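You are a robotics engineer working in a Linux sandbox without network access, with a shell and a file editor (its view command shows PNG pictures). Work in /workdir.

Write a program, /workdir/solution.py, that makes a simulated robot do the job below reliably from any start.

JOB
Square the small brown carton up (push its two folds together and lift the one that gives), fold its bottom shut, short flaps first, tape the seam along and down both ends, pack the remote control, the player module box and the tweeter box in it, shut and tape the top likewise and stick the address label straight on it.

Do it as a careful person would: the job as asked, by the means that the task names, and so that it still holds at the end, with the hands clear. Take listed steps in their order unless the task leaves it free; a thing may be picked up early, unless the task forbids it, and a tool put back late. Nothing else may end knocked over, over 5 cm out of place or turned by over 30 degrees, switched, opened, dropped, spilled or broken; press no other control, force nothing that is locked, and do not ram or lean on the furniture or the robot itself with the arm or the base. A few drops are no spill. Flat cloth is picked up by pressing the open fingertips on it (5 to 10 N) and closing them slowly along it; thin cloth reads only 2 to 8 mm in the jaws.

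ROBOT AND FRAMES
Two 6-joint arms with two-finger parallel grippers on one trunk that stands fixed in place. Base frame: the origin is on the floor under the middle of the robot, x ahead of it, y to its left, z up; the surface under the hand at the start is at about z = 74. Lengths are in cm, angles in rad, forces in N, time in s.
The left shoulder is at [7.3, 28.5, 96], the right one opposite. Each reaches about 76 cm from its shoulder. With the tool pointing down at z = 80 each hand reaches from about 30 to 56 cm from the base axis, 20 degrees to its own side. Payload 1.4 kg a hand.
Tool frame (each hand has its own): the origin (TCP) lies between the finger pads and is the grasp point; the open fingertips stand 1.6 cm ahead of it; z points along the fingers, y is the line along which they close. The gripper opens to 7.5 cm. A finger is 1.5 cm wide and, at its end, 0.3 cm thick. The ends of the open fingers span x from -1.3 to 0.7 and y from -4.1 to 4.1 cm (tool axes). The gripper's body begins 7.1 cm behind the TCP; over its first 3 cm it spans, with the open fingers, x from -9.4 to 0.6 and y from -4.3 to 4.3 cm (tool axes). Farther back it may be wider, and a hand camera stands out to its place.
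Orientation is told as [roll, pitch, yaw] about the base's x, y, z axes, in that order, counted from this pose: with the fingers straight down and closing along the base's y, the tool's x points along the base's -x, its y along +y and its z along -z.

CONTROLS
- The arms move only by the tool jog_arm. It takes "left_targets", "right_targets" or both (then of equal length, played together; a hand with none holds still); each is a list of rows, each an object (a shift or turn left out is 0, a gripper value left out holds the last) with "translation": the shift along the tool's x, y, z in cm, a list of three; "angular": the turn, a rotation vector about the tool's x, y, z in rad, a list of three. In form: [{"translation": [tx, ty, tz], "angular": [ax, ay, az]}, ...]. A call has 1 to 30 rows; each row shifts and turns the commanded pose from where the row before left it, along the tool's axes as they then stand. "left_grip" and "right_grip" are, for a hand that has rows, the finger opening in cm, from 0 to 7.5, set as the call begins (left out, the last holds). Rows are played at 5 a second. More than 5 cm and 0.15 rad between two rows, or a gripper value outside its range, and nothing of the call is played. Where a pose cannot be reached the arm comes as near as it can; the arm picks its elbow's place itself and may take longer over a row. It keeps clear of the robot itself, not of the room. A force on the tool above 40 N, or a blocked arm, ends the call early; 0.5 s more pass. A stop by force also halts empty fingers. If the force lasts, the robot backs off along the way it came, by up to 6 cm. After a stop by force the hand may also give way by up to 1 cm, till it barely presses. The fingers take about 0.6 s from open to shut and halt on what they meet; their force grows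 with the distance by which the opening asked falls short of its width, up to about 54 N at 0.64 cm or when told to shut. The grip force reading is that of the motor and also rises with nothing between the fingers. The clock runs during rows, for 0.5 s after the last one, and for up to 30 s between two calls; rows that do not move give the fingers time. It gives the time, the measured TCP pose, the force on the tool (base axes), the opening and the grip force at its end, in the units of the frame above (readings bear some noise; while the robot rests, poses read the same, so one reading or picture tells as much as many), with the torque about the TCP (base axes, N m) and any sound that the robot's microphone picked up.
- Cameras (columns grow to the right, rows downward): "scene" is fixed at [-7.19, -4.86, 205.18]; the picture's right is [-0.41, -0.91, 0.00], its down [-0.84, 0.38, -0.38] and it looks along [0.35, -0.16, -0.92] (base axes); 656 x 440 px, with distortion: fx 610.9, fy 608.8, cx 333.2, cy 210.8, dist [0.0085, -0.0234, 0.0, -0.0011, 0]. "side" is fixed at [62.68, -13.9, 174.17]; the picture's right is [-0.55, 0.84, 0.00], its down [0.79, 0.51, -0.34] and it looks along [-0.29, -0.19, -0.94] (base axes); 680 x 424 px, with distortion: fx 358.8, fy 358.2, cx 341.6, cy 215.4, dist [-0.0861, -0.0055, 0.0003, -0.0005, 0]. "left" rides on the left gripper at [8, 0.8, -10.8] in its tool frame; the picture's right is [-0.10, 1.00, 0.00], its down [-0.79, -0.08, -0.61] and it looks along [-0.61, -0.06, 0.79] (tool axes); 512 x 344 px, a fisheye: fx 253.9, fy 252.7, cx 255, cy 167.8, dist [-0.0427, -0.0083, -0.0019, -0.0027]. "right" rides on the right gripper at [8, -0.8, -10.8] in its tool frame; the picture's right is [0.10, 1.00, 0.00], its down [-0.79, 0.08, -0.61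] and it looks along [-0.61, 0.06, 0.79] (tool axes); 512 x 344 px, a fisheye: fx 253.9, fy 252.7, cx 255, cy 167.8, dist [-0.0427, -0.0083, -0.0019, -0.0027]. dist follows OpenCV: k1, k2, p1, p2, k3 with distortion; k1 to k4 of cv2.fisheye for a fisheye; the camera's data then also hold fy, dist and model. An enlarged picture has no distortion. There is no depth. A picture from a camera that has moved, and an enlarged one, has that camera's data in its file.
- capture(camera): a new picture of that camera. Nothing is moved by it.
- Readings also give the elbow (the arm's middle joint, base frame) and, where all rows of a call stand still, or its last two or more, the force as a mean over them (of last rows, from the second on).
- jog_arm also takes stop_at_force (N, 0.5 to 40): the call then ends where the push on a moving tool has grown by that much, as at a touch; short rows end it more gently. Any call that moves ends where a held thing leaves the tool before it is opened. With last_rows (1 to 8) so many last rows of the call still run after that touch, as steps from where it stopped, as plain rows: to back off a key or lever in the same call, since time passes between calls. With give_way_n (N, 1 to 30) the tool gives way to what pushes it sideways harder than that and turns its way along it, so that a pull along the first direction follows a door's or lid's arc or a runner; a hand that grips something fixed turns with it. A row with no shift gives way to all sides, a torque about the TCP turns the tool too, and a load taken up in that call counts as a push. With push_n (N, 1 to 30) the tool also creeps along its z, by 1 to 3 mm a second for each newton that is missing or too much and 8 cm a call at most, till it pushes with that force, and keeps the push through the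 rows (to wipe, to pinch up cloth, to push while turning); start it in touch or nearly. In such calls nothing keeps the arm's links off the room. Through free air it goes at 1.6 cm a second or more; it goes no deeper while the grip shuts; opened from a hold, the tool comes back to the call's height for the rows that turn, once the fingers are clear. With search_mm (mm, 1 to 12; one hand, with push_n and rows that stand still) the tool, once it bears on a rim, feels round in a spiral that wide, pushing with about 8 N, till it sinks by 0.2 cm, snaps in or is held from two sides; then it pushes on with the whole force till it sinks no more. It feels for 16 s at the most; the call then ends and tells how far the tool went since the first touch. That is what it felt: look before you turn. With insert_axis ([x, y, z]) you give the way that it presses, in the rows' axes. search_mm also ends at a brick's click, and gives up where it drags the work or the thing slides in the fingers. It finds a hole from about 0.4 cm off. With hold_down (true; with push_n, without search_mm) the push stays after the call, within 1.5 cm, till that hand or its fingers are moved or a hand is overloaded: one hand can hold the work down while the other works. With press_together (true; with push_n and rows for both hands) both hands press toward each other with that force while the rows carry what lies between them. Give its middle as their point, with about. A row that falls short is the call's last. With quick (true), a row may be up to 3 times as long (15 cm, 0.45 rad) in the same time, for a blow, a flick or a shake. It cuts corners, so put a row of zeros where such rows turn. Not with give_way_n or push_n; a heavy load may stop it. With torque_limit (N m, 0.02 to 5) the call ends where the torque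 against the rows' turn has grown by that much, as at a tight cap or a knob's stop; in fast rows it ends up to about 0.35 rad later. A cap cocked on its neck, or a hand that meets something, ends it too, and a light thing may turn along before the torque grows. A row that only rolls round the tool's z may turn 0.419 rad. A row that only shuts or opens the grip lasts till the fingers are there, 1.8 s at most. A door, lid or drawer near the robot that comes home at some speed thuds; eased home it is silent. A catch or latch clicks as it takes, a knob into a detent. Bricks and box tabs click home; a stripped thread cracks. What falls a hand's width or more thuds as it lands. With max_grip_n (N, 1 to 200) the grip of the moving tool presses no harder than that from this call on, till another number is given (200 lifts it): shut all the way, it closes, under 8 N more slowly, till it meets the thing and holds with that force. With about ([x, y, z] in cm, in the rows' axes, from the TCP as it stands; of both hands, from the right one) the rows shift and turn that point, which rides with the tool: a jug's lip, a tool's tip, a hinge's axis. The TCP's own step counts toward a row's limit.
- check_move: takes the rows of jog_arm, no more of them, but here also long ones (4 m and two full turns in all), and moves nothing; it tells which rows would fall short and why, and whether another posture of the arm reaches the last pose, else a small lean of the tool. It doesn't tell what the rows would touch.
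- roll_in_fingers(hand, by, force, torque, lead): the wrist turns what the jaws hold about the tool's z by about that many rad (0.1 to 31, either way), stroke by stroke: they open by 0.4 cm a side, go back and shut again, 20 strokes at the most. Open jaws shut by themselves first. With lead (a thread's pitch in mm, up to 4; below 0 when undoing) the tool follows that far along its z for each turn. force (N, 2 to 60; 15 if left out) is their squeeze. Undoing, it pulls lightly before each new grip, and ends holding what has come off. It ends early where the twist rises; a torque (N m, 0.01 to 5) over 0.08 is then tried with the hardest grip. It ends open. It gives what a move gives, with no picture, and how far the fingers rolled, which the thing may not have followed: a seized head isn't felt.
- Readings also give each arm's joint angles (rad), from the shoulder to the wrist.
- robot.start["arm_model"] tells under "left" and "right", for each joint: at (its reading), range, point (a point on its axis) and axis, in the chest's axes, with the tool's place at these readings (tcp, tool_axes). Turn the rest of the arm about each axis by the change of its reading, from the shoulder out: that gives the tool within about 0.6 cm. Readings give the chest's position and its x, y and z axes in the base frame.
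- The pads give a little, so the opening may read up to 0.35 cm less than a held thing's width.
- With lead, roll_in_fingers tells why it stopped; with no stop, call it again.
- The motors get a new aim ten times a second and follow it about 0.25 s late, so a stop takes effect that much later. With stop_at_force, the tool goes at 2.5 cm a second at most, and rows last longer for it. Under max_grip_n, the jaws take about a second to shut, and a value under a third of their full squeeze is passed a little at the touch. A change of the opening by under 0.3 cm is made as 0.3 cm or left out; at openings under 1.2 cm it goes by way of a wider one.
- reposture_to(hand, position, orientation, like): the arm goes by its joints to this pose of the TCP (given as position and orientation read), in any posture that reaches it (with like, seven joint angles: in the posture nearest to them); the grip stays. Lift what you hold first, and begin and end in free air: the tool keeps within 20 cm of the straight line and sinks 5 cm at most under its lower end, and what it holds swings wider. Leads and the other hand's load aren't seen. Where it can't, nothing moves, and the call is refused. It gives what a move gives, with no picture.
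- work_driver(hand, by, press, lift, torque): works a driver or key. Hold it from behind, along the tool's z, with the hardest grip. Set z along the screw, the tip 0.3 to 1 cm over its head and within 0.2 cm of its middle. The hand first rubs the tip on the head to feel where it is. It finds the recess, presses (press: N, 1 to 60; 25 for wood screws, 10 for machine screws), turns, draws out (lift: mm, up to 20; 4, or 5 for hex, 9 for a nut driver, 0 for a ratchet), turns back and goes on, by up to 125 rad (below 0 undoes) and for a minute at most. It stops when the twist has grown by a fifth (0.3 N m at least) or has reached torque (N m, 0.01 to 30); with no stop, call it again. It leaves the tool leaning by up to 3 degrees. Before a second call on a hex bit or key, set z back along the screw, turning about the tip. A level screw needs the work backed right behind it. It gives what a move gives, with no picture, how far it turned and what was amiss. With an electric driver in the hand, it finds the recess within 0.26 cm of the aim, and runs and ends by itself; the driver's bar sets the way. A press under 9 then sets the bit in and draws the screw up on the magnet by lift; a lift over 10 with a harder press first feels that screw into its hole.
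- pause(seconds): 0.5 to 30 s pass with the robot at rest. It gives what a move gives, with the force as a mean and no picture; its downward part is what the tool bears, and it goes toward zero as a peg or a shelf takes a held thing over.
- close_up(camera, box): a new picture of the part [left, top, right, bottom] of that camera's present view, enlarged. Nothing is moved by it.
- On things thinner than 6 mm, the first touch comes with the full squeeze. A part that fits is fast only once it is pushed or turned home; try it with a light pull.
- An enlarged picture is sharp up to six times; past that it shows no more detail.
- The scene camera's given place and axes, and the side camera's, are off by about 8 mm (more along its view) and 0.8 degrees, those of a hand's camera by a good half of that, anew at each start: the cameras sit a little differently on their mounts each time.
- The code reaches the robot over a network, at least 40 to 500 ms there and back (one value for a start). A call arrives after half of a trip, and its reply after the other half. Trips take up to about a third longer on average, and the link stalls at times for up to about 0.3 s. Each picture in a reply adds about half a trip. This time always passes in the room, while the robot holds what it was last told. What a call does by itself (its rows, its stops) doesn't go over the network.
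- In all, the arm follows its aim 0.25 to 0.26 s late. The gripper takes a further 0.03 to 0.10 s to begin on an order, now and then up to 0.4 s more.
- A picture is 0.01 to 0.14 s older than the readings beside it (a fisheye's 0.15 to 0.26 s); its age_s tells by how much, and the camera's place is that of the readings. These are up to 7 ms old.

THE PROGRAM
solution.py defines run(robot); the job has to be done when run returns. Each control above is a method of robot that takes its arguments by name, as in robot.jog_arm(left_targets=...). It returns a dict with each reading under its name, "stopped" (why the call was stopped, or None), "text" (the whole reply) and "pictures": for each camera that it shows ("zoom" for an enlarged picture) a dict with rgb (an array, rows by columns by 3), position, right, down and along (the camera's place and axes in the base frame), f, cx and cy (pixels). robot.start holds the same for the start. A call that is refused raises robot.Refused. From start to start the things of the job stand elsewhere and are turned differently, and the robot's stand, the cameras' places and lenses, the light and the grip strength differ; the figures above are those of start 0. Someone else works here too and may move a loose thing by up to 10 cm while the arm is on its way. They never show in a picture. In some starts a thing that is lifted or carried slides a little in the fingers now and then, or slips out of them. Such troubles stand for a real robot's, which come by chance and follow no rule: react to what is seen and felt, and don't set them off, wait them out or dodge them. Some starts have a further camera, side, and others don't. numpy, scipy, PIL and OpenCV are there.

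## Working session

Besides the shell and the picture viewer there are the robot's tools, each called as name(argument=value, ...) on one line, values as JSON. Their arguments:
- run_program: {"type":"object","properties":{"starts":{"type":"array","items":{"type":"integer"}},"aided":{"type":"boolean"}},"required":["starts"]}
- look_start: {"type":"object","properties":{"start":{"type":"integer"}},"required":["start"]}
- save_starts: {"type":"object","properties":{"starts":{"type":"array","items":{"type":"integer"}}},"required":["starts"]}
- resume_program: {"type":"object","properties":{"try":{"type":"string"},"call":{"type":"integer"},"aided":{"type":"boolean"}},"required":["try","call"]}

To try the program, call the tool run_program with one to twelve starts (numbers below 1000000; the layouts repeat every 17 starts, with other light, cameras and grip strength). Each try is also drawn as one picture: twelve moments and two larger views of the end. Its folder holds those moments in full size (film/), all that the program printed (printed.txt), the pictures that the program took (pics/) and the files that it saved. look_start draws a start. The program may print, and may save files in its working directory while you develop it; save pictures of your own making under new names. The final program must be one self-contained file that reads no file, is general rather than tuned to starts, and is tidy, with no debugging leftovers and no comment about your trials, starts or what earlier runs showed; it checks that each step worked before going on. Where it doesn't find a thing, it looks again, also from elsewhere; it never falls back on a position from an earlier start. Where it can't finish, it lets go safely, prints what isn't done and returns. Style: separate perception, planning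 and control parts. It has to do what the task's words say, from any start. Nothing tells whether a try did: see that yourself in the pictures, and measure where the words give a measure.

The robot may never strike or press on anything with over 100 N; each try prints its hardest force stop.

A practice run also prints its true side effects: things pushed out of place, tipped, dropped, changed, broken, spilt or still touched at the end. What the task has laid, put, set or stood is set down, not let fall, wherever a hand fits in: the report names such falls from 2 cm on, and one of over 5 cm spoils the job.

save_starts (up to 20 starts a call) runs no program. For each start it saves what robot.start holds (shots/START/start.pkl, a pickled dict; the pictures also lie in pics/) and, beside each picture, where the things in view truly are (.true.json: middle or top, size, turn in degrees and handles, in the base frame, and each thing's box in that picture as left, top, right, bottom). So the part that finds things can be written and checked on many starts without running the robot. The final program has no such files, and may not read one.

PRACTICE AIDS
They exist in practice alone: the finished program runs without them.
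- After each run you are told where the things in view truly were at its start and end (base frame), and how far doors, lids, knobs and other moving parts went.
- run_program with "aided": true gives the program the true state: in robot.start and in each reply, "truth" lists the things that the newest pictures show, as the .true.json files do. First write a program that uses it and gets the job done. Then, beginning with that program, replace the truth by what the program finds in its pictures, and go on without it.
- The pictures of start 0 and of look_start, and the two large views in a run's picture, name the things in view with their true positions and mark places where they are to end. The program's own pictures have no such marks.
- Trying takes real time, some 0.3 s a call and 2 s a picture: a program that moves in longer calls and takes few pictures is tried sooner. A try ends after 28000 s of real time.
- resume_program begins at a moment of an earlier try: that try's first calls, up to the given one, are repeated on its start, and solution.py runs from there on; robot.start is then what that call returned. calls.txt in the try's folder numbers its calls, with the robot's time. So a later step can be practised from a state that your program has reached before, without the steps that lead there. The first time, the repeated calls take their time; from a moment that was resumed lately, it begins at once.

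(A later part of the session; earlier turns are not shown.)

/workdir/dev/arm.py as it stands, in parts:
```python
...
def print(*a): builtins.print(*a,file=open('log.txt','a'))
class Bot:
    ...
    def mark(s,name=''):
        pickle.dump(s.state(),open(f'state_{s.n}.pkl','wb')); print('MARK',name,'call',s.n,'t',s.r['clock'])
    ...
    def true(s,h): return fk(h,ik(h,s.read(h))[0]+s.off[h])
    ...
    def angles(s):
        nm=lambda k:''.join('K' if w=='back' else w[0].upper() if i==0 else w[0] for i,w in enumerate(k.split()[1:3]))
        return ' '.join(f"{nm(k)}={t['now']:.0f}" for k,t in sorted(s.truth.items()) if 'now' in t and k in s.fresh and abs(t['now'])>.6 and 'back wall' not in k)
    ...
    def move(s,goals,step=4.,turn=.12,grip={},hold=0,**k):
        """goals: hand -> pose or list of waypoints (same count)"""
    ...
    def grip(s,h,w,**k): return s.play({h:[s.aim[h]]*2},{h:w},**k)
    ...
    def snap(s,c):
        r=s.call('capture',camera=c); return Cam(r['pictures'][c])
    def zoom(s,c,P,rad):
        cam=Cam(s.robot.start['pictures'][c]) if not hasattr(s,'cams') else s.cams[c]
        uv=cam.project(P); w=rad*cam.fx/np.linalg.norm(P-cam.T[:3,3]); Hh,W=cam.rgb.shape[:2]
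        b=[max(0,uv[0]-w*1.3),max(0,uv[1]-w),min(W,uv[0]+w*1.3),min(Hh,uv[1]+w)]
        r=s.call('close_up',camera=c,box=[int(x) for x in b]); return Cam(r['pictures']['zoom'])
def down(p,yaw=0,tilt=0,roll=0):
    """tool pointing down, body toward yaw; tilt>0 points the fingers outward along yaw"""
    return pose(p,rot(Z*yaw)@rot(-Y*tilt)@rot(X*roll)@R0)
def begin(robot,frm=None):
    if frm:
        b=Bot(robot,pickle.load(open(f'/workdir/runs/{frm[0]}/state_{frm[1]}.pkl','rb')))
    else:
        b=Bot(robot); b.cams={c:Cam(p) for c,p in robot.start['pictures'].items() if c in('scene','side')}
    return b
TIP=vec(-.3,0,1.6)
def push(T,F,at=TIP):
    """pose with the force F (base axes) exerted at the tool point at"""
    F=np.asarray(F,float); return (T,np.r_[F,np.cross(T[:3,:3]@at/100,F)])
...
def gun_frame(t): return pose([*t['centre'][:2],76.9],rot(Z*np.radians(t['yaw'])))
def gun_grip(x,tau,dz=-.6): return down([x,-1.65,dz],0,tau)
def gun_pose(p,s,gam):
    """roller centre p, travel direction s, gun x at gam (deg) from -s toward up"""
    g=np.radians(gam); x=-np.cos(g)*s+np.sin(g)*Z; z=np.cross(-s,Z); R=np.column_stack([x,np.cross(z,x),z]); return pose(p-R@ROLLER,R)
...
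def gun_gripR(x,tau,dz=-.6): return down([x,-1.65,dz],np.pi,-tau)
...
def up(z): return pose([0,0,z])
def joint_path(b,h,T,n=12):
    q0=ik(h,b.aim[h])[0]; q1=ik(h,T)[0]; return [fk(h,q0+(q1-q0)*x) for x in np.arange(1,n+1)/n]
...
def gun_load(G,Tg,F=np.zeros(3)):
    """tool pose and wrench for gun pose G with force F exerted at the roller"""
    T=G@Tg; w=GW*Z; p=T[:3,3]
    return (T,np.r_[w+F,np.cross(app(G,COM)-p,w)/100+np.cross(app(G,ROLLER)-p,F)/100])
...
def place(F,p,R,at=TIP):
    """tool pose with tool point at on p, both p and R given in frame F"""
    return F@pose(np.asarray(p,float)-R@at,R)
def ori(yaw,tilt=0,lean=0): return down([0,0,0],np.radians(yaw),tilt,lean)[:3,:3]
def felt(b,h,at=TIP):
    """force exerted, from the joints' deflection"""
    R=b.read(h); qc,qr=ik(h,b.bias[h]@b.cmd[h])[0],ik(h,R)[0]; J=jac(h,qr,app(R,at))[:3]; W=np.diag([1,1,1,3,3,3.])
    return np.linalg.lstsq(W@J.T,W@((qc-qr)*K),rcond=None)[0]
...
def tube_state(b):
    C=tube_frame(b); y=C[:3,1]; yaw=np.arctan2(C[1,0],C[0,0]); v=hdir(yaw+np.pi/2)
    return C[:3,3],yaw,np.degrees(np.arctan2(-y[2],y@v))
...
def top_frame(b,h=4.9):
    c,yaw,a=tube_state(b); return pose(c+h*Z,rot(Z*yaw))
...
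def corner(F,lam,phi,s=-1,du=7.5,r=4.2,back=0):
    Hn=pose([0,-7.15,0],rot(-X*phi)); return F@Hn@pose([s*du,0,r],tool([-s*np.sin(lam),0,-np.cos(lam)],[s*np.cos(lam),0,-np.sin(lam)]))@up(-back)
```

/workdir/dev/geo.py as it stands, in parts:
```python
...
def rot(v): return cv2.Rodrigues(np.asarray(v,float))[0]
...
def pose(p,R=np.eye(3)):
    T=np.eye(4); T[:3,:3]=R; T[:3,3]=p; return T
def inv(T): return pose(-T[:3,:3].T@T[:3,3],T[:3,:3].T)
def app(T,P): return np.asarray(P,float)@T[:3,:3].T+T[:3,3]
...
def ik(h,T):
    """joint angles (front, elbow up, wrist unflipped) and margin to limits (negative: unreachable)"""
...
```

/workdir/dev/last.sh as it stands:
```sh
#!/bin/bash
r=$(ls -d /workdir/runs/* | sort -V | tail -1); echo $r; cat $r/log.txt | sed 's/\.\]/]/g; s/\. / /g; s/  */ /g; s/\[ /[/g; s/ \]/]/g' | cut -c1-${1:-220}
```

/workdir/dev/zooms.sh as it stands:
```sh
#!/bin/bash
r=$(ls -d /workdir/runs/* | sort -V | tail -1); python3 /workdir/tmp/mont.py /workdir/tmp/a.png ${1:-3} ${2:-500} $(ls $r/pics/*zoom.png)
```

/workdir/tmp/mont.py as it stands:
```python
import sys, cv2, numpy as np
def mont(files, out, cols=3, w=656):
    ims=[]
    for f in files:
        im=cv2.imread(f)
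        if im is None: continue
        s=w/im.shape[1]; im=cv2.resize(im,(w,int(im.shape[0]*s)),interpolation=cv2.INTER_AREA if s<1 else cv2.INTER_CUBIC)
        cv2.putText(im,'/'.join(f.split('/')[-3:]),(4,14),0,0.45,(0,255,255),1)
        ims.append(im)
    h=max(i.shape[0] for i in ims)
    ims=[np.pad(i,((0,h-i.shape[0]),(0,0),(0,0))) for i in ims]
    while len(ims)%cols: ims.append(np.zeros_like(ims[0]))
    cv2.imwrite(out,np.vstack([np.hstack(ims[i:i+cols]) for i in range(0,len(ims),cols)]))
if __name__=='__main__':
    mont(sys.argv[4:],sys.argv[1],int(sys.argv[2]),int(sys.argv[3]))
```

```bash
cd /workdir; dev/last.sh 200 | sed 's/Kt=[-0-9]* //; s/Ft=[-0-9]* //; s/Lw=[0-9]* //; s/Rw=[0-9]* //' | head -14
```

```text
/workdir/runs/035_start12
127 UNREACHABLE, turned 0.1 right [40.76 -2.51 100.75] [0.64 0.98 0.24 1.83 0.07 0.66]
128 UNREACHABLE, turned 0.1 right [40.76 -2.51 100.75] [0.64 0.98 0.24 1.83 0.07 0.66]
130 above [40.8 -2.7 85.9] -89 roll 90 Kb=-1 Fb=53 Lb=87 Lt=1 Rb=87 [-5.9 -3.4 2.8] [4 9.9 9.8] [-0.1 -0.7 -1.2] [-0 0.1 0]
132 0 [40.8 -2.7 86] -89 roll 90 Kb=4 Fb=53 Lb=87 Lt=1 Rb=87 [-6 -3.3 2.7] [4.1 8.6 5.5] [0.2 -1 -1.2] [0.3 -1.5 0.7]
134 15 [39.8 -2.8 85.9] -91 roll 90 Kb=15 Fb=55 Lb=87 Lt=1 Rb=87 [-5.9 -3.1 2.6] [4.1 7 5.2] [0 0.9 -1] [-1.1 -4.3 -1.4]
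136 30 [39.8 -2.8 85.9] -91 roll 90 Kb=18 Fb=55 Lb=87 Lt=1 Rb=87 [-6 -3.1 2.6] [4.1 6.6 5] [-0.1 1 -1] [-0.9 -5.4 -2.9]
138 45 [39.8 -2.8 85.9] -91 roll 90 Kb=22 Fb=55 Lb=87 Lt=1 Rb=87 [-5.9 -3.1 2.6] [4.1 6.3 4.9] [-0.1 1 -1] [-1.3 -5.6 -5.2]
140 60 [39.6 -2.8 85.9] -91 roll 90 Kb=25 Fb=55 Lb=87 Lt=1 Rb=88 [-5.9 -3.1 2.6] [4.1 6.5 3.7] [-0.4 1.4 -0.9] [-0.1 -6.5 -4.5]
142 75 [39.6 -2.8 85.9] -91 roll 90 Kb=28 Fb=55 Lb=87 Lt=1 Rb=88 [-5.9 -3.2 2.6] [4 6.5 3.3] [-0.4 1.4 -0.9] [-0.9 -5.3 -7.2]
144 90 [39.6 -2.8 85.9] -91 roll 90 Kb=31 Fb=55 Lb=87 Lt=1 Rb=88 [-5.9 -3.2 2.6] [4 6.9 2.2] [-0.4 1.4 -0.8] [-0.6 -5.1 -7]
148 open [36.1 -3 85.9] -119 roll 90 Kb=14 Fb=35 Lb=83 Lt=1 Rb=87 [-5.4 -3.2 3.3] [1.3 8.3 -1.4] [0 0.1 -0.3] [-0.6 -2.3 -4.3]
151 over [35.3 -2.4 85.9] -123 roll 90 Kb=14 Fb=29 Lb=82 Lt=1 Rb=86 [-4.3 -0.6 9.2] [1.9 8.3 -2.7] [-0.1 -0.4 0.7] [-0.3 -1.1 -1.2]
l m0.85 q[1.7 0.6 0.7 0.9] plate22 tab17 | r m1.02 q[1.8 0.5 -0.5 0.4] plate17 tab17 | gap 7.3 tip/tip
```

```bash
cd /workdir; cat tmp/lay2.py; python3 tmp/lay2.py; ls -lt tmp/*.png | head -3
```

```text
import sys,pickle; sys.path.insert(0,'/workdir/dev')
from geo import *
M=pickle.load(open('/workdir/tmp/M.pkl','rb')); S=3.2
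def px(p): p=np.asarray(p,float); return np.stack([(55-p[...,1])*S,(95-p[...,0])*S],-1).astype(np.int32)
ims=[]
for n in range(17):
    im=np.full((int(105*S),int(140*S),3),255,np.uint8)
    for x in range(0,91,10):
        for y in range(-80,51,10): cv2.circle(im,tuple(px([x,y])),2 if y==0 or x==40 else 1,(150,150,150),-1)
    cv2.rectangle(im,tuple(px([16,40])),tuple(px([-5,-40])),(200,200,200),1)
    for y in(30,-30): cv2.circle(im,tuple(px([6,y])),int(50*S),(255,220,220),1); cv2.circle(im,tuple(px([6,y])),3,(0,0,0),-1)
    def box(c,s,yaw,col):
        R=rot(Z*np.radians(yaw))[:2,:2]; P=np.array([[1,1],[1,-1],[-1,-1],[-1,1]])*np.array(s[:2])/2@R.T+c[:2]; cv2.polylines(im,[px(P)],True,col,2)
    for k,t in M[n].items():
        if k.endswith('inside'):
            R=rot(Z*np.radians(t['yaw'])); box(np.array(t['top'])+R@[7,4.2,0],[34,23.8],t['yaw'],(30,90,160))
        elif 'size' in t and 'centre' in t and 'carton' not in k.replace('carton leaflet',''):
            col={'remote control':(0,0,0),'player module box':(0,160,0),'tweeter box':(255,0,0),'red tape gun':(0,0,255),'address label':(200,0,200)}.get(k,(120,120,120)); box(np.array(t['centre']),t['size'],t['yaw'],col)
    cv2.putText(im,str(n),(5,22),0,.8,(0,0,0),2); cv2.rectangle(im,(0,0),(im.shape[1]-1,im.shape[0]-1),(0,0,0),1); ims.append(im)
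ims+=[ims[0]*0+255]*3
cv2.imwrite('/workdir/tmp/a.png',np.vstack([np.hstack(ims[i:i+4]) for i in range(0,20,4)]))
-rw-r--r-- 1 agent agent  237407 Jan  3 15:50 tmp/a.png
-rw-r--r-- 1 agent agent 2627230 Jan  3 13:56 tmp/b.png
```

View /workdir/tmp/a.png

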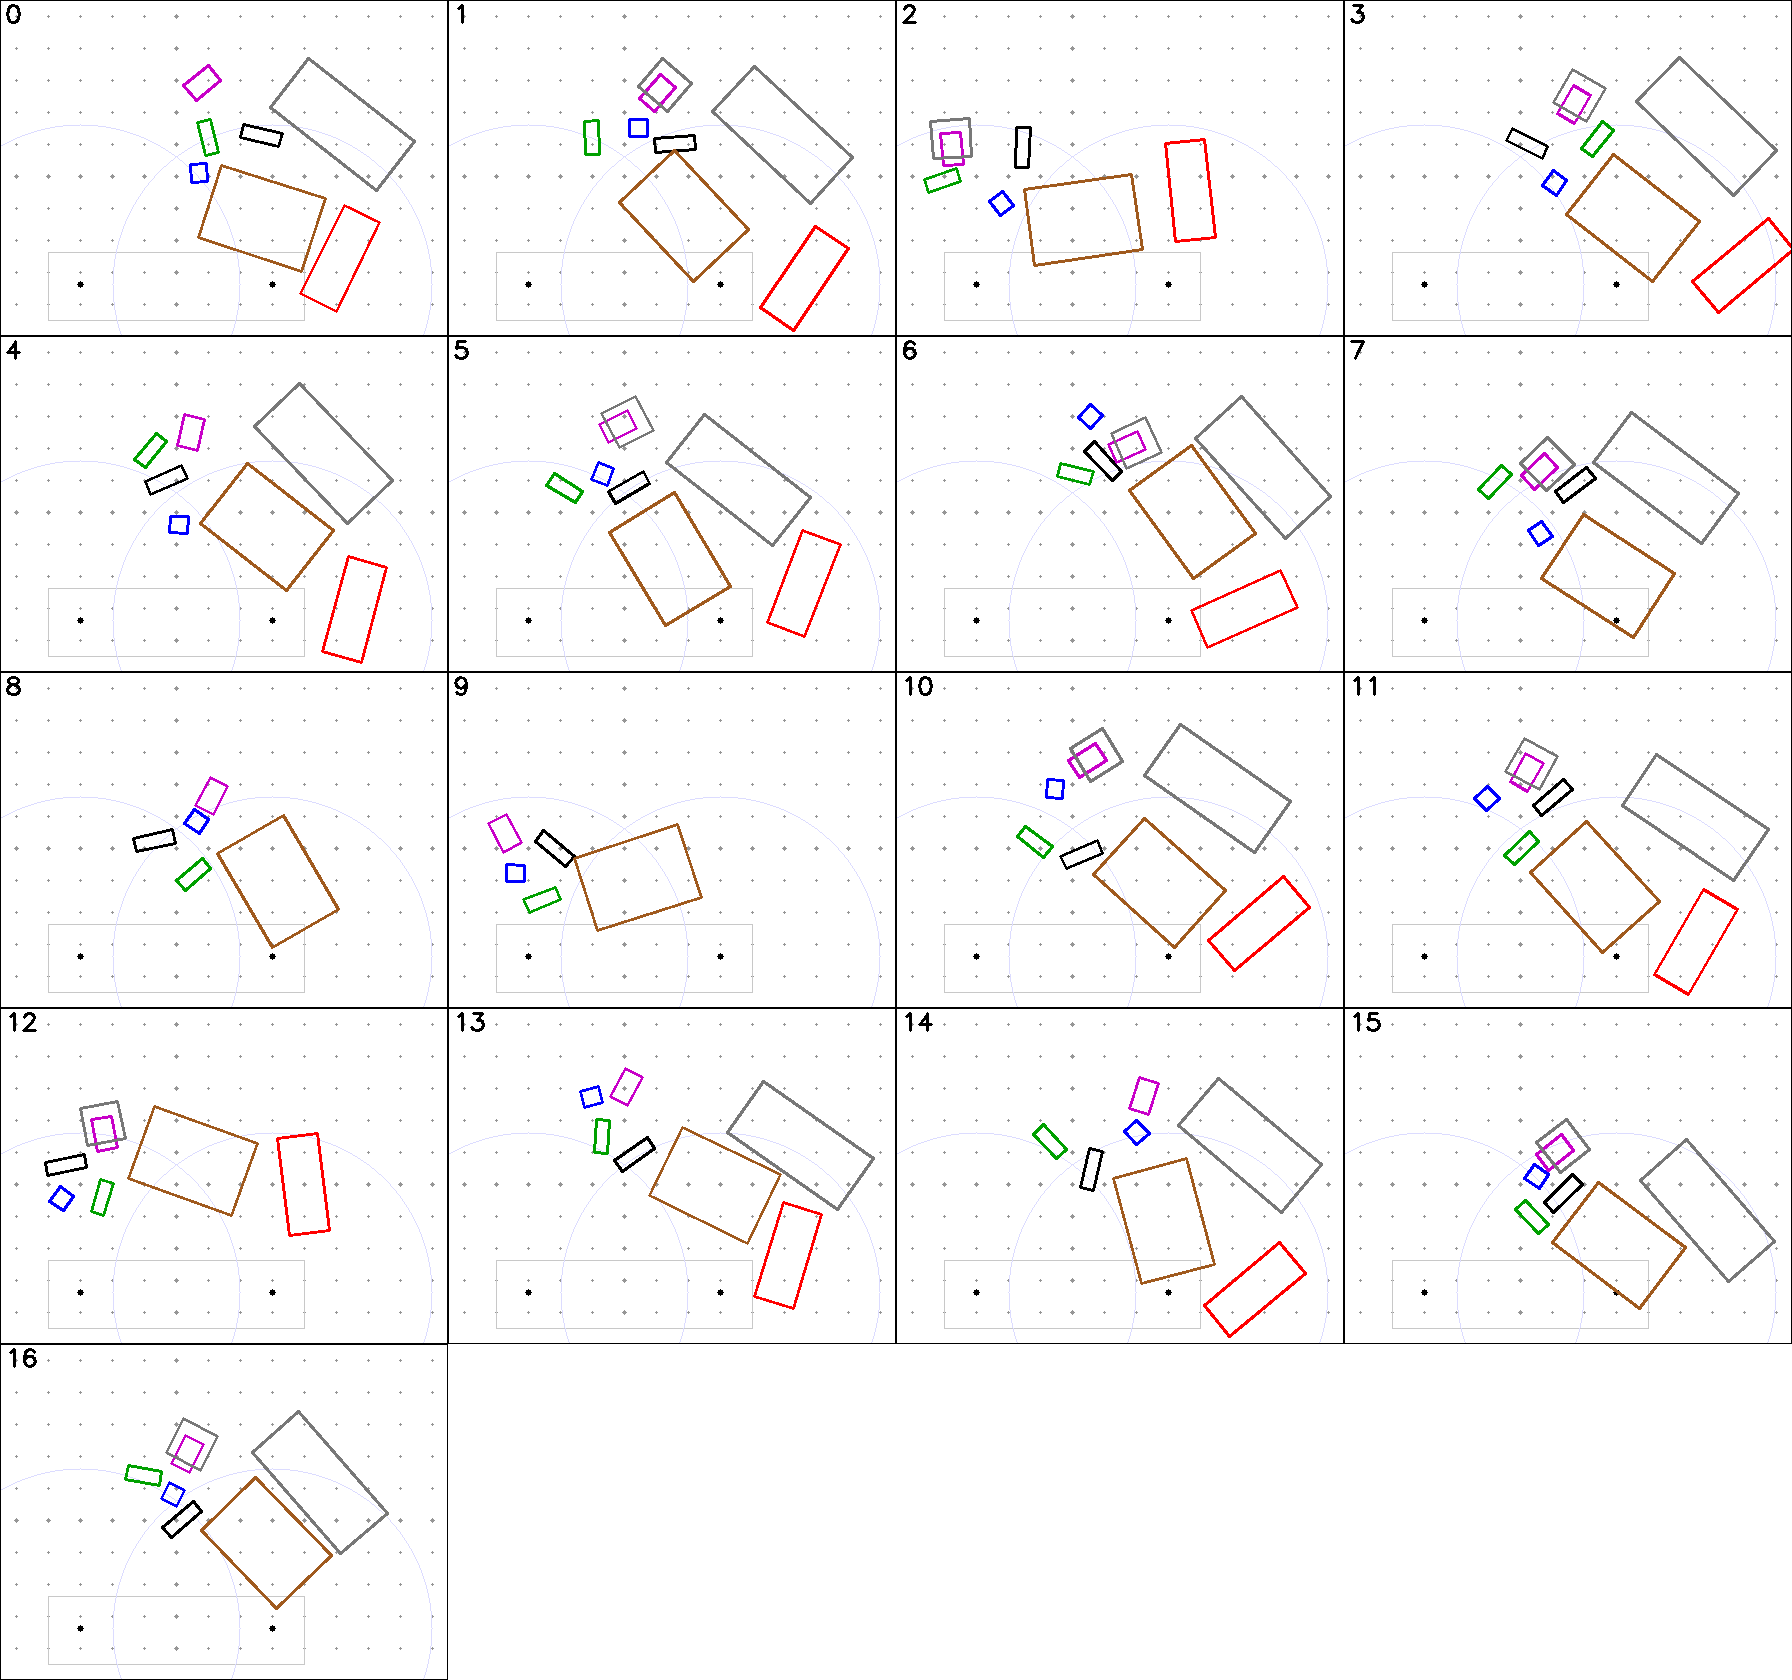

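```bash
cd /workdir; cat > tmp/p2.py <<'E'
import sys; sys.path.insert(0,'/workdir/dev')
from arm import *
from body import *
import builtins; print=builtins.print
FLIP=pose([0,0,0],rot(Z*np.pi))
for c,yaw in(((40.5,-2.5),-90),((38,-15),-90),((38,-15),-100),((38,-15),-110),((34,-12),-90)):
  for z in (90.8,83.8):
    F=pose([*c,z],rot(Z*np.radians(yaw))); print(c,yaw,z)
    for h,G in(('left',F),('right',F@FLIP)):
        print('   ',h,' '.join(f"lam{lam}:"+','.join(f"{ik(h,corner(G,lam,p))[1]:.2f}" for p in(0,.7,1.05,1.3)) for lam in(.9,1.05,1.2,1.35,1.5)))
E
python3 tmp/p2.py
```

```text
(40.5, -2.5) -90 90.8
    left lam0.9:0.77,0.20,-0.36,-0.95 lam1.05:0.63,0.36,-0.09,-0.56 lam1.2:0.49,0.25,0.15,-0.17 lam1.35:0.37,0.18,0.09,0.03 lam1.5:0.28,0.18,0.15,0.13
    right lam0.9:0.59,0.78,0.47,0.25 lam1.05:0.51,0.67,0.49,0.23 lam1.2:0.36,0.47,0.52,0.22 lam1.35:0.21,0.29,0.32,0.22 lam1.5:0.08,0.13,0.14,0.15
(40.5, -2.5) -90 83.8
    left lam0.9:0.77,0.43,-0.16,-0.81 lam1.05:0.63,0.36,0.10,-0.42 lam1.2:0.49,0.25,0.15,-0.01 lam1.35:0.37,0.18,0.09,0.03 lam1.5:0.25,0.18,0.15,0.12
    right lam0.9:0.67,0.66,0.39,-0.13 lam1.05:0.51,0.66,0.35,-0.12 lam1.2:0.36,0.47,0.32,-0.10 lam1.35:0.21,0.29,0.28,-0.07 lam1.5:0.08,0.13,0.14,-0.08
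(38, -15) -90 90.8
    left lam0.9:0.98,0.49,0.28,-0.36 lam1.05:0.88,0.43,0.24,0.11 lam1.2:0.79,0.42,0.26,0.18 lam1.35:0.72,0.45,0.35,0.30 lam1.5:0.50,0.48,0.40,0.30
    right lam0.9:0.23,0.35,0.37,0.18 lam1.05:0.16,0.19,0.23,0.27 lam1.2:0.02,-0.12,-0.13,0.03 lam1.35:-0.25,-0.76,-1.00,-0.53 lam1.5:-0.78,-0.62,-0.44,-0.41
(38, -15) -90 83.8
    left lam0.9:0.98,0.49,0.28,-0.12 lam1.05:0.87,0.43,0.24,0.11 lam1.2:0.75,0.42,0.26,0.18 lam1.35:0.59,0.45,0.35,0.30 lam1.5:0.19,0.24,0.19,0.12
    right lam0.9:0.37,0.35,0.29,-0.13 lam1.05:0.25,0.19,0.23,0.08 lam1.2:0.06,-0.12,-0.13,0.03 lam1.35:-0.25,-0.76,-1.00,-0.53 lam1.5:-0.78,-0.62,-0.27,-0.26
(38, -15) -100 90.8
    left lam0.9:0.82,0.12,-0.51,-0.84 lam1.05:0.69,0.36,-0.12,-0.63 lam1.2:0.57,0.28,0.15,0.06 lam1.35:0.47,0.25,0.16,0.11 lam1.5:0.41,0.30,0.26,0.24
    right lam0.9:0.48,0.56,0.21,0.05 lam1.05:0.48,0.50,0.26,0.11 lam1.2:0.34,0.31,0.30,0.19 lam1.35:0.19,0.11,0.11,0.09 lam1.5:-0.45,-1.04,-0.54,-0.12
(38, -15) -100 83.8
    left lam0.9:0.82,0.37,-0.38,-0.72 lam1.05:0.69,0.36,0.12,-0.50 lam1.2:0.57,0.28,0.15,0.06 lam1.35:0.47,0.25,0.16,0.11 lam1.5:0.34,0.30,0.26,0.24
    right lam0.9:0.60,0.41,0.14,-0.45 lam1.05:0.49,0.45,0.20,-0.35 lam1.2:0.34,0.31,0.28,-0.19 lam1.35:0.19,0.11,0.11,0.09 lam1.5:-0.45,-1.04,-0.54,-0.08
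(38, -15) -110 90.8
    left lam0.9:0.71,-0.45,-0.80,-1.05 lam1.05:0.56,-0.36,-0.70,-0.97 lam1.2:0.41,0.11,-0.56,-0.88 lam1.35:0.28,0.14,0.08,-0.50 lam1.5:0.17,0.10,0.07,0.06
    right lam0.9:0.67,0.42,0.10,-0.05 lam1.05:0.51,0.40,0.11,-0.02 lam1.2:0.35,0.39,0.14,-0.04 lam1.35:0.20,0.26,0.19,-0.03 lam1.5:0.05,0.07,0.09,-0.05
(38, -15) -110 83.8
    left lam0.9:0.71,-0.32,-0.74,-1.06 lam1.05:0.56,-0.04,-0.57,-0.85 lam1.2:0.41,0.25,-0.43,-0.76 lam1.35:0.28,0.14,0.08,-0.37 lam1.5:0.17,0.10,0.07,0.06
    right lam0.9:0.67,0.26,0.02,-0.73 lam1.05:0.51,0.26,0.01,-0.69 lam1.2:0.35,0.28,-0.01,-0.61 lam1.35:0.20,0.26,-0.02,-0.51 lam1.5:0.05,0.07,-0.09,-0.45
(34, -12) -90 90.8
    left lam0.9:0.95,0.49,0.28,0.03 lam1.05:0.80,0.43,0.24,0.11 lam1.2:0.66,0.41,0.26,0.17 lam1.35:0.53,0.44,0.34,0.29 lam1.5:0.43,0.39,0.27,0.17
    right lam0.9:0.41,0.50,0.19,0.01 lam1.05:0.37,0.37,0.25,0.08 lam1.2:0.23,0.15,0.19,0.18 lam1.35:-0.07,-0.39,-0.56,-0.60 lam1.5:-0.68,-0.72,-0.26,-0.25
(34, -12) -90 83.8
    left lam0.9:0.78,0.49,0.28,0.15 lam1.05:0.65,0.43,0.24,0.11 lam1.2:0.53,0.41,0.26,0.17 lam1.35:0.44,0.44,0.34,0.22 lam1.5:0.05,0.09,0.02,-0.05
    right lam0.9:0.50,0.39,0.10,-0.48 lam1.05:0.39,0.37,0.18,-0.30 lam1.2:0.23,0.15,0.19,-0.00 lam1.35:-0.07,-0.39,-0.56,-0.60 lam1.5:-0.68,-0.72,-0.26,-0.07
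```

```bash
cd /workdir; cat >> dev/arm.py <<'E'
FLIP=pose([0,0,0],rot(Z*np.pi)); O=np.zeros(6)
_report=report
def brief(b,t):
    b.snap('side'); c,yw,a=tube_state(b); F=top_frame(b)
    A=' '.join(x for x in b.angles().split() if x[1]=='b' or x[1]=='t' and abs(int(x[3:]))>5 or x[:2]=='Lw' and abs(int(x[3:])-90)>3)
    print(b.n,t,c.round(1),round(np.degrees(yw)),round(a),A,*[app(inv(F),app(b.true(h),TIP)).round(1) for h in H],*[(felt(b,h)@rot(Z*yw)).round() for h in H])
E
cat > solution.py <<'E'
import sys; sys.path.insert(0,'/workdir/dev'); sys.dont_write_bytecode=True
from arm import *
from body import audit
FROM=('034_start12',127)
def run(robot):
    b=begin(robot,FROM); F=top_frame(b); lam=1.2; u,v=F[:3,0],F[:3,1]
    far=lambda p,back=0: corner(F@FLIP,1.05,p,r=4.8,back=back)
    b.move({'right':(up(8)@b.aim['right'],O)})
    b.move({'left':[corner(F,lam,1.),corner(F,lam,1.12)],'right':[up(5)@far(0,6),far(0,6)]},grip={'right':4.5},hold=1); brief(b,'pre')
    b.move({'right':far(0)},step=2,hold=1); b.grip('right',0); brief(b,'pinched')
    for phi in(.6,1.0,1.15,1.3):
        b.move({'right':[far(p) for p in np.linspace(phi-.5*(phi<1.1)-.1,phi,5)[1:]]},hold=1); brief(b,phi)
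    b.zoom('side',F[:3,3],18); b.mark()
    b.move({'left':[corner(F,lam,1.12),corner(F,lam,.7)],'right':[far(1.3),far(.85)]},grip={'left':1.6,'right':1.6},hold=1); brief(b,'open')
    b.move({'left':corner(F,lam,.7,back=7),'right':far(.85,7)},step=2); brief(b,'free')
    S=lambda z,f=0,dv=0: push(place(F,[-4,dv,z],ori(0,.8)),-f*Z)
    b.move({'left':[S(9),S(7)],'right':[far(.85,12),down([38,-30,104],0,.3)]},grip={'left':7.5}); brief(b,'over'); b.snap('left'); b.zoom('side',F[:3,3],18); b.mark()
    b.move({'left':S(4.6)},step=1); brief(b,'straddle')
    for w,z,f in((6,4,3),(4.5,3,8),(3.2,1.8,12),(3.,.6,16),(3.,.5,19)):
        b.move({'left':S(z,f)},step=.5,grip={'left':w},hold=1); brief(b,(w,z,f))
    b.snap('left'); b.zoom('side',F[:3,3],18); b.mark()
E
python3 dev/dry.py 12 | cut -c1-200 | grep -v "\] -90 90"
```

```text
127 UNREACHABLE, turned 0.09 right [40.76 -2.51 99.75] [0.64 1.   0.24 1.81 0.07 0.66]
128 UNREACHABLE, turned 0.09 right [40.76 -2.51 99.75] [0.64 1.   0.24 1.81 0.07 0.66]
MARK  call 142 t 212.8
MARK  call 150 t 212.8
MARK  call 164 t 212.8
```

resume_program(try="034_start12", call=127, aided=true)

```text
start 12: the program ran to its end; ended at 270 s after 37 calls; force stops 0; side effects: pk carton back bottom is still touched; pk carton front bottom is still touched; picture: runs/036_start12/film.png
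truly, at the start (base frame, cm): remote control middle [46.0, 34.4, 74.9], turned -169.0 degrees; small brown carton inside top [45.6, 2.7, 81.3], turned -110.0 degrees; player module box middle [35.8, 23.0, 75.4], turned 163.0 degrees; tweeter box middle [35.4, 35.7, 75.8], turned 145.0 degrees; address label middle [55.7, 22.3, 81.5], turned -79.0 degrees; small brown carton back bottom flap middle [37.0, -9.1, 75.1], turned to 0.0 degrees (shut 90.0, open 0.0); small brown carton right bottom flap middle [36.4, -12.1, 74.4], turned to -0.0 degrees (shut 90.0, open 0.0); small brown carton front bottom flap middle [41.7, 4.1, 74.2], turned to 0.0 degrees (shut 90.0, open 0.0); small brown carton left bottom flap middle [43.1, 6.8, 74.8], turned to 0.0 degrees (shut 90.0, open 0.0); small brown carton back wall middle [44.9, -11.9, 75.1], turned to 178.0 degrees (shut 90.0, open 0.0); small brown carton left wall middle [50.6, 4.1, 74.8], turned to 2.0 degrees (shut 90.0, open 0.0); label feeder middle [58.9, 22.9, 77.7], turned -79.0 degrees; small brown carton back top flap middle [52.8, -14.7, 75.1], turned to 0.0 degrees (shut 90.0, open 0.0); small brown carton front top flap middle [57.5, -1.5, 74.2], turned to 0.0 degrees (shut 90.0, open 0.0); small brown carton left top flap middle [58.2, 1.4, 74.8], turned to 0.0 degrees (shut 90.0, open 0.0); red tape gun middle [39.8, -39.8, 76.9], turned 7.0 degrees
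truly, at the end (base frame, cm): small brown carton middle [32.3, -2.6, 85.5], turned -95.0 degrees; remote control middle [46.0, 34.4, 74.9], turned -169.0 degrees; small brown carton inside top [39.3, -3.2, 89.9], turned -95.0 degrees; player module box middle [35.8, 23.0, 75.4], turned 163.0 degrees; tweeter box middle [35.4, 35.7, 75.8], turned 145.0 degrees; address label middle [55.7, 22.3, 81.5], turned -79.0 degrees; small brown carton left bottom flap middle [39.9, 3.4, 90.1], turned to 90.0 degrees (shut 90.0, open 0.0); small brown carton left wall middle [40.4, 6.9, 85.7], turned to 89.9 degrees (shut 90.0, open 0.0); small brown carton back bottom flap middle [42.9, -3.6, 90.6], turned to 90.3 degrees (shut 90.0, open 0.0); small brown carton front bottom flap middle [34.2, -2.8, 93.2], turned to 36.6 degrees (shut 90.0, open 0.0); small brown carton back wall middle [46.6, -3.9, 85.9], turned to 90.1 degrees (shut 90.0, open 0.0); small brown carton right bottom flap middle [38.7, -9.8, 90.1], turned to 90.0 degrees (shut 90.0, open 0.0); small brown carton left top flap middle [40.6, 6.8, 77.7], turned to 1.2 degrees (shut 90.0, open 0.0); small brown carton back top flap middle [46.6, -3.9, 77.5], turned to 3.9 degrees (shut 90.0, open 0.0); small brown carton right wall middle [38.6, -13.4, 85.7], turned to 89.9 degrees (shut 90.0, open 0.0); small brown carton front top flap middle [31.2, -2.5, 77.3], turned to -22.5 degrees (shut 90.0, open 0.0)
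truly, parts that move: small brown carton back bottom flap turns from 90 (shut) to 0 (open) degrees: 0 at the start, -2.8 to 90.3 on the way, 90.3 at the end; small brown carton right bottom flap turns from 90 (shut) to 0 (open) degrees: -0 at the start, -0 to 92.4 on the way, 90 at the end; small brown carton front bottom flap turns from 90 (shut) to 0 (open) degrees: 0 at the start, 0 to 66.6 on the way, 36.6 at the end; small brown carton left bottom flap turns from 90 (shut) to 0 (open) degrees: 0 at the start, 0 to 92.7 on the way, 90 at the end; small brown carton back wall turns from 90 (shut) to 0 (open) degrees: 178 at the start, 88.9 to 178 on the way, 90.1 at the end; small brown carton left wall turns from 90 (shut) to 0 (open) degrees: 2 at the start, 2 to 91.1 on the way, 89.9 at the end; small brown carton back top flap turns from 90 (shut) to 0 (open) degrees: 0 at the start, -0.2 to 3.9 on the way, 3.9 at the end; small brown carton front top flap turns from 90 (shut) to 0 (open) degrees: 0 at the start, -43.1 to 1.5 on the way, -22.5 at the end
```

```bash
cd /workdir; dev/last.sh 200; dev/zooms.sh 2 600
```

```text
/workdir/runs/036_start12
127 UNREACHABLE, turned 0.09 right [40.76 -2.51 99.75] [0.64 1 0.24 1.81 0.07 0.66]
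128 UNREACHABLE, turned 0.09 right [40.76 -2.51 99.75] [0.64 1 0.24 1.81 0.07 0.66]
130 pre [40.8 -2.7 86] -89 90 Kb=-1 Fb=60 Lb=87 Rb=88 [-5.9 -3.1 2.4] [11.2 7.1 7.1] [-0 -1 -1] [0 0 0]
133 pinched [40.6 -2.7 86] -90 90 Fb=60 Lb=87 Rb=88 [-5.8 -3.1 2.4] [6 7.4 4] [-0 -1 -1] [-0 0 0]
135 0.6 [40.4 -2.8 85.9] -91 90 Kb=33 Fb=59 Lb=87 Rb=88 [-5.8 -3 2.5] [5.9 5.4 3.1] [-1 -1 -1] [-0 -0 1]
137 1.0 [40.6 -2.9 86.1] -91 88 Kb=50 Fb=61 Lb=88 Rb=88 [-6 -3.2 2.3] [6.1 4.3 2.3] [-0 -1 -1] [-4 3 -2]
139 1.15 [41.2 -2.9 86.5] -92 84 Kb=52 Fb=63 Ft=-14 Lb=88 Rb=88 [-5.8 -3.5 1.9] [6 3.9 2.4] [-1 -2 -1] [-4 2 -2]
141 1.3 [42.8 -3 87] -93 75 Kb=56 Fb=66 Ft=-43 Lb=88 Rb=88 [-5.8 -4.5 0.9] [6 2.5 2.3] [-2 -5 0] [-4 1 -3]
MARK call 142 t 235.9
144 open [40.3 -2.2 85.8] -92 89 Kb=35 Fb=37 Ft=-18 Lb=85 Rb=85 [-5.4 -4 3] [6 5.2 3.2] [-1 -0 0] [3 -3 1]
146 free [39.7 -3.3 85.8] -96 89 Kb=30 Fb=36 Lb=85 Rb=85 [-12.7 -3.3 5.1] [10.9 3.9 5] [-1 0 0] [3 -2 2]
148 over [39.7 -3.3 85.8] -96 89 Kb=30 Fb=36 Ft=-18 Lb=85 Rb=85 [-4.8 0.7 7] [26.5 2 11.6] [-0 -0 0] [0 -0 1]
MARK call 150 t 248.8
152 straddle [39.7 -3.3 85.8] -96 89 Kb=30 Fb=42 Ft=-18 Lb=86 Rb=86 [-4.7 0.9 5.4] [26.6 2 11.6] [0 0 -2] [0 -0 1]
154 (6, 4, 3) [39.8 -3.2 85.8] -96 89 Kb=40 Fb=52 Ft=-18 Lb=87 Rb=87 [-4.7 1 4.6] [26.6 1.8 11.6] [0 -0 -4] [0 -0 1]
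156 (4.5, 3, 8) [39.5 -3.2 85.8] -96 89 Kb=50 Fb=38 Ft=-18 Lb=87 Rb=87 [-5 1.9 2.9] [26.6 1.9 11.6] [-0 -2 -7] [0 -0 1]
158 (3.2, 1.8, 12) [39.1 -3.2 85.8] -95 89 Kb=74 Fb=38 Ft=-19 Lb=88 Rb=89 [-5.3 2 1.2] [26.6 2 11.6] [-1 -1 -10] [0 -0 1]
160 (3.0, 0.6, 16) [39.3 -3.2 85.7] -95 89 Kb=90 Fb=37 Ft=-21 Lb=90 Rb=90 [-5.6 1.5 0.2] [26.6 1.8 11.7] [1 -1 -15] [0 -0 1]
162 (3.0, 0.5, 19) [39.5 -3.2 85.7] -95 88 Kb=90 Fb=37 Ft=-22 Lb=90 Rb=90 [-5.6 1.4 0.1] [26.6 1.6 11.7] [0 -1 -18] [0 -0 1]
MARK call 164 t 267.9
```

```bash
cd /workdir
cat > solution.py <<'E'
import sys; sys.path.insert(0,'/workdir/dev'); sys.dont_write_bytecode=True
from arm import *
from body import audit
FROM=('034_start12',127)
def run(robot):
    b=begin(robot,FROM); F=top_frame(b); lam=1.2; u,v=F[:3,0],F[:3,1]
    far=lambda p,back=0: corner(F@FLIP,1.2,p,du=8.6,r=5.2,back=back)
    b.move({'right':(up(7)@b.aim['right'],O)})
    b.move({'left':[corner(F,lam,1.),corner(F,lam,1.12)],'right':[up(5)@far(0,6),far(0,6)]},grip={'right':4.5},hold=1); brief(b,'pre')
    b.move({'right':far(0)},step=2,hold=1); b.grip('right',0); brief(b,'pinched')
    for phi in(.6,1.0,1.12):
        b.move({'right':[far(p) for p in np.linspace(phi-.5*(phi<1.1)-.1,phi,5)[1:]]},hold=1); brief(b,phi)
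    b.move({'left':[corner(F,lam,1.12),corner(F,lam,.7)]},grip={'left':1.6},hold=1)
    b.move({'left':corner(F,lam,.7,back=7)},step=2); brief(b,'free'); F1=top_frame(b)
    S=lambda z,f=0,dv=0: push(place(F1,[-4,dv,z],ori(0,.8)),-f*Z)
    b.move({'left':[S(9,0,-1),S(7,0,-1)]},grip={'left':7.5}); brief(b,'over'); b.snap('left'); b.snap('right'); b.mark()
    b.move({'left':S(3.8,2,-.9)},step=1); brief(b,'straddle')
    b.move({'left':S(2.6,7,-.3)},step=.5,grip={'left':4.6},hold=1); brief(b,'closing'); b.snap('right')
    b.grip('right',1.6); b.move({'right':far(1.05,7)},step=2); brief(b,'alone')
    for w,z,f in((3.6,1.6,12),(3.,.6,16),(3.,.5,19)):
        b.move({'left':S(z,f)},step=.5,grip={'left':w},hold=1); brief(b,(w,z,f))
    b.snap('left'); b.zoom('side',F[:3,3],18); b.mark()
    if min(b.truth[f'C {k} bottom flap']['now'] for k in('front','back'))<80: return
    Tg=gun_grip(-5.6,.45); G=gun_frame(b.truth['red tape gun'])
    b.move({'right':[down([38,-30,104],0,.3),up(12)@G@Tg,up(5)@G@Tg]},grip={'right':5.5}); b.snap('side'); G=gun_frame(b.truth['red tape gun']); b.move({'right':G@Tg},step=1.5)
    b.grip('right',0); r=b.move({'right':gun_load(up(4)@G,Tg)},step=1.5,hold=2)
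    if r['stopped']: return
    G=pose([38,-48,76.9],rot(Z*np.radians(-112)))
    r=b.move({'right':[gun_load(up(4)@G,Tg),gun_load(up(1)@G,Tg)]},turn=.1)
    if r['stopped']: return
    b.move({'right':(G@Tg,O)},step=.5); b.grip('right',5.5); b.move({'right':up(9)@G@Tg}); b.snap('side')
    G=gun_frame(b.truth['red tape gun']); Tg=gun_gripR(-3.6,0)
    b.move({'right':joint_path(b,'right',up(9)@G@Tg)}); b.move({'right':G@Tg},step=1.5); b.mark('R open')
    b.grip('right',0); r=b.move({'right':gun_load(up(18)@G,Tg)},step=2)
    if r['stopped']: return
    F=top_frame(b); W=gun_pose(app(F,[15,0,-2]),-F[:3,0],-85)
    b.move({'right':joint_path(b,'right',pose([0,-8,0])@W@Tg)},turn=.08); b.move({'right':gun_load(pose([0,-8,0])@W,Tg)},hold=2); brief(b,'upright'); b.zoom('side',app(F,[12,0,5]),22); b.mark('upright')
E
python3 dev/dry.py 12 | cut -c1-200 | grep -v "\] -90 90"
```

```text
127 UNREACHABLE, turned 0.06 right [40.76 -2.51 98.75] [0.64 0.9  0.48 1.67 0.07 0.66]
128 UNREACHABLE, turned 0.06 right [40.76 -2.51 98.75] [0.64 0.9  0.48 1.67 0.07 0.66]
MARK  call 146 t 212.8
MARK  call 162 t 212.8
```

resume_program(try="034_start12", call=127, aided=true)

```text
start 12: the program ran to its end; ended at 264 s after 35 calls; force stops 0; side effects: pk carton front bottom is still touched; picture: runs/037_start12/film.png
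truly, at the start (base frame, cm): remote control middle [46.0, 34.4, 74.9], turned -169.0 degrees; small brown carton inside top [45.6, 2.7, 81.3], turned -110.0 degrees; player module box middle [35.8, 23.0, 75.4], turned 163.0 degrees; tweeter box middle [35.4, 35.7, 75.8], turned 145.0 degrees; address label middle [55.7, 22.3, 81.5], turned -79.0 degrees; small brown carton back bottom flap middle [37.0, -9.1, 75.1], turned to 0.0 degrees (shut 90.0, open 0.0); small brown carton right bottom flap middle [36.4, -12.1, 74.4], turned to -0.0 degrees (shut 90.0, open 0.0); small brown carton front bottom flap middle [41.7, 4.1, 74.2], turned to 0.0 degrees (shut 90.0, open 0.0); small brown carton left bottom flap middle [43.1, 6.8, 74.8], turned to 0.0 degrees (shut 90.0, open 0.0); small brown carton back wall middle [44.9, -11.9, 75.1], turned to 178.0 degrees (shut 90.0, open 0.0); small brown carton left wall middle [50.6, 4.1, 74.8], turned to 2.0 degrees (shut 90.0, open 0.0); label feeder middle [58.9, 22.9, 77.7], turned -79.0 degrees; small brown carton back top flap middle [52.8, -14.7, 75.1], turned to 0.0 degrees (shut 90.0, open 0.0); small brown carton front top flap middle [57.5, -1.5, 74.2], turned to 0.0 degrees (shut 90.0, open 0.0); small brown carton left top flap middle [58.2, 1.4, 74.8], turned to 0.0 degrees (shut 90.0, open 0.0); red tape gun middle [39.8, -39.8, 76.9], turned 7.0 degrees
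truly, at the end (base frame, cm): small brown carton middle [33.9, -2.0, 85.9], turned -98.0 degrees; remote control middle [46.0, 34.4, 74.9], turned -169.0 degrees; small brown carton inside top [41.0, -3.0, 90.1], turned -98.0 degrees; player module box middle [35.8, 23.0, 75.4], turned 163.0 degrees; tweeter box middle [35.4, 35.7, 75.8], turned 145.0 degrees; address label middle [55.7, 22.3, 81.5], turned -79.0 degrees; small brown carton left bottom flap middle [41.9, 3.5, 90.4], turned to 88.0 degrees (shut 90.0, open 0.0); small brown carton front bottom flap middle [37.0, -2.5, 92.4], turned to 61.7 degrees (shut 90.0, open 0.0); small brown carton right bottom flap middle [40.1, -9.6, 90.5], turned to 87.4 degrees (shut 90.0, open 0.0); small brown carton left wall middle [42.4, 7.0, 85.9], turned to 89.4 degrees (shut 90.0, open 0.0); small brown carton right wall middle [39.6, -13.2, 85.9], turned to 89.4 degrees (shut 90.0, open 0.0); small brown carton back bottom flap middle [46.1, -3.8, 93.6], turned to 35.4 degrees (shut 90.0, open 0.0); small brown carton back wall middle [48.1, -4.1, 85.9], turned to 90.6 degrees (shut 90.0, open 0.0); small brown carton left top flap middle [42.4, 6.9, 77.9], turned to 1.2 degrees (shut 90.0, open 0.0); small brown carton right top flap middle [39.6, -13.2, 77.9], turned to -0.0 degrees (shut 90.0, open 0.0); small brown carton front top flap middle [33.9, -2.0, 77.5], turned to -0.8 degrees (shut 90.0, open 0.0)
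truly, parts that move: small brown carton back bottom flap turns from 90 (shut) to 0 (open) degrees: 0 at the start, -2.8 to 63 on the way, 35.4 at the end; small brown carton right bottom flap turns from 90 (shut) to 0 (open) degrees: -0 at the start, -0 to 92.4 on the way, 87.4 at the end; small brown carton front bottom flap turns from 90 (shut) to 0 (open) degrees: 0 at the start, 0 to 62.9 on the way, 61.7 at the end; small brown carton left bottom flap turns from 90 (shut) to 0 (open) degrees: 0 at the start, 0 to 92.7 on the way, 88 at the end; small brown carton back wall turns from 90 (shut) to 0 (open) degrees: 178 at the start, 88.7 to 178 on the way, 90.6 at the end; small brown carton left wall turns from 90 (shut) to 0 (open) degrees: 2 at the start, 2 to 91.3 on the way, 89.4 at the end; small brown carton back top flap turns from 90 (shut) to 0 (open) degrees: 0 at the start, 0 to 2.7 on the way, 1.4 at the end; small brown carton front top flap turns from 90 (shut) to 0 (open) degrees: 0 at the start, -4.8 to 1.6 on the way, -0.8 at the end
```

```bash
cd /workdir; dev/last.sh 200; dev/zooms.sh 2 600
```

```text
/workdir/runs/037_start12
127 UNREACHABLE, turned 0.06 right [40.76 -2.51 98.75] [0.64 0.9 0.48 1.67 0.07 0.66]
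128 UNREACHABLE, turned 0.06 right [40.76 -2.51 98.75] [0.64 0.9 0.48 1.67 0.07 0.66]
130 pre [40.8 -2.7 86] -89 90 Kb=-1 Fb=60 Lb=87 Rb=88 [-5.8 -3.1 2.4] [12.8 7.1 7.2] [-0 -1 -1] [-1 0 -1]
133 pinched [40.5 -2.7 85.9] -90 90 Fb=60 Lb=87 Rb=88 [-5.8 -3 2.4] [7.1 7.4 4.7] [-0 -1 -1] [-0 0 0]
135 0.6 [40.4 -2.8 85.9] -92 90 Kb=32 Fb=59 Lb=87 Rb=88 [-5.7 -3 2.5] [7 5.1 3.7] [-1 -1 -1] [-2 1 -0]
137 1.0 [40.7 -2.9 86.1] -92 89 Kb=53 Fb=60 Lb=88 Rb=88 [-5.9 -3.2 2.3] [7.2 3.8 2.4] [-1 -2 -1] [-5 3 -2]
139 1.12 [40.9 -2.8 86.2] -92 88 Kb=59 Fb=62 Lb=89 Rb=89 [-6.1 -3.3 2.2] [7.4 3.4 2.1] [1 -2 -2] [-6 3 -2]
142 free [41 -2.6 86.2] -92 87 Kb=61 Fb=34 Lb=87 Rb=88 [-12.2 -3.5 4.8] [7.2 3.2 1.9] [-1 -0 -0] [-1 0 -0]
144 over [41 -2.6 86.2] -92 87 Kb=61 Fb=34 Lb=87 Rb=88 [-4 -0.8 6.9] [7.2 3.2 2] [-0 -0 0] [-1 0 -0]
MARK call 146 t 241.6
148 straddle [41 -2.6 86.2] -92 87 Kb=61 Fb=38 Lb=87 Rb=88 [-4.3 -1.2 3.4] [7.2 3.2 2] [0 0 -2] [-1 0 -0]
150 closing [41 -2.8 86] -93 89 Kb=63 Fb=54 Lb=88 Rb=88 [-4.4 -1.8 2.2] [7.1 3.5 1.7] [0 1 -7] [-1 -1 1]
154 alone [40.8 -3.1 85.9] -98 90 Kb=36 Fb=52 Lb=87 Rb=86 [-4.7 -1.9 2.3] [12.7 2.5 3.2] [0 1 -7] [2 -1 1]
156 (3.6, 1.6, 12) [41.1 -3.1 85.9] -98 90 Kb=36 Fb=63 Lb=88 Rb=88 [-4.6 -2.1 1.7] [12.7 2.2 3.2] [1 1 -13] [2 -1 2]
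158 (3.0, 0.6, 16) [41.1 -3.1 85.9] -98 90 Kb=35 Fb=60 Lb=88 Rb=87 [-4.5 -2.2 1.9] [12.7 2.2 3.2] [2 2 -21] [2 -1 2]
160 (3.0, 0.5, 19) [41 -3.1 85.9] -98 90 Kb=35 Fb=62 Lb=88 Rb=87 [-4.6 -2.2 1.4] [12.7 2.3 3.2] [2 2 -23] [2 -1 2]
MARK call 162 t 262.1
```

```bash
cd /workdir; r=runs/037_start12; ls $r/pics | tail -32 | tr '\n' ' '; python3 tmp/mont.py tmp/a.png 2 620 $(ls $r/pics/*right.png | tail -3) $(ls $r/pics/*zoom.png | tail -1)
```

```text
178_side.json 178_side.png 180_side.json 180_side.png 182_side.json 182_side.png 186_side.json 186_side.png 188_side.json 188_side.png 189_left.json 189_left.png 190_right.json 190_right.png 192_side.json 192_side.png 194_side.json 194_side.png 196_right.json 196_right.png 199_side.json 199_side.png 201_side.json 201_side.png 203_side.json 203_side.png 205_side.json 205_side.png 207_left.json 207_left.png 208_zoom.json 208_zoom.png 
```

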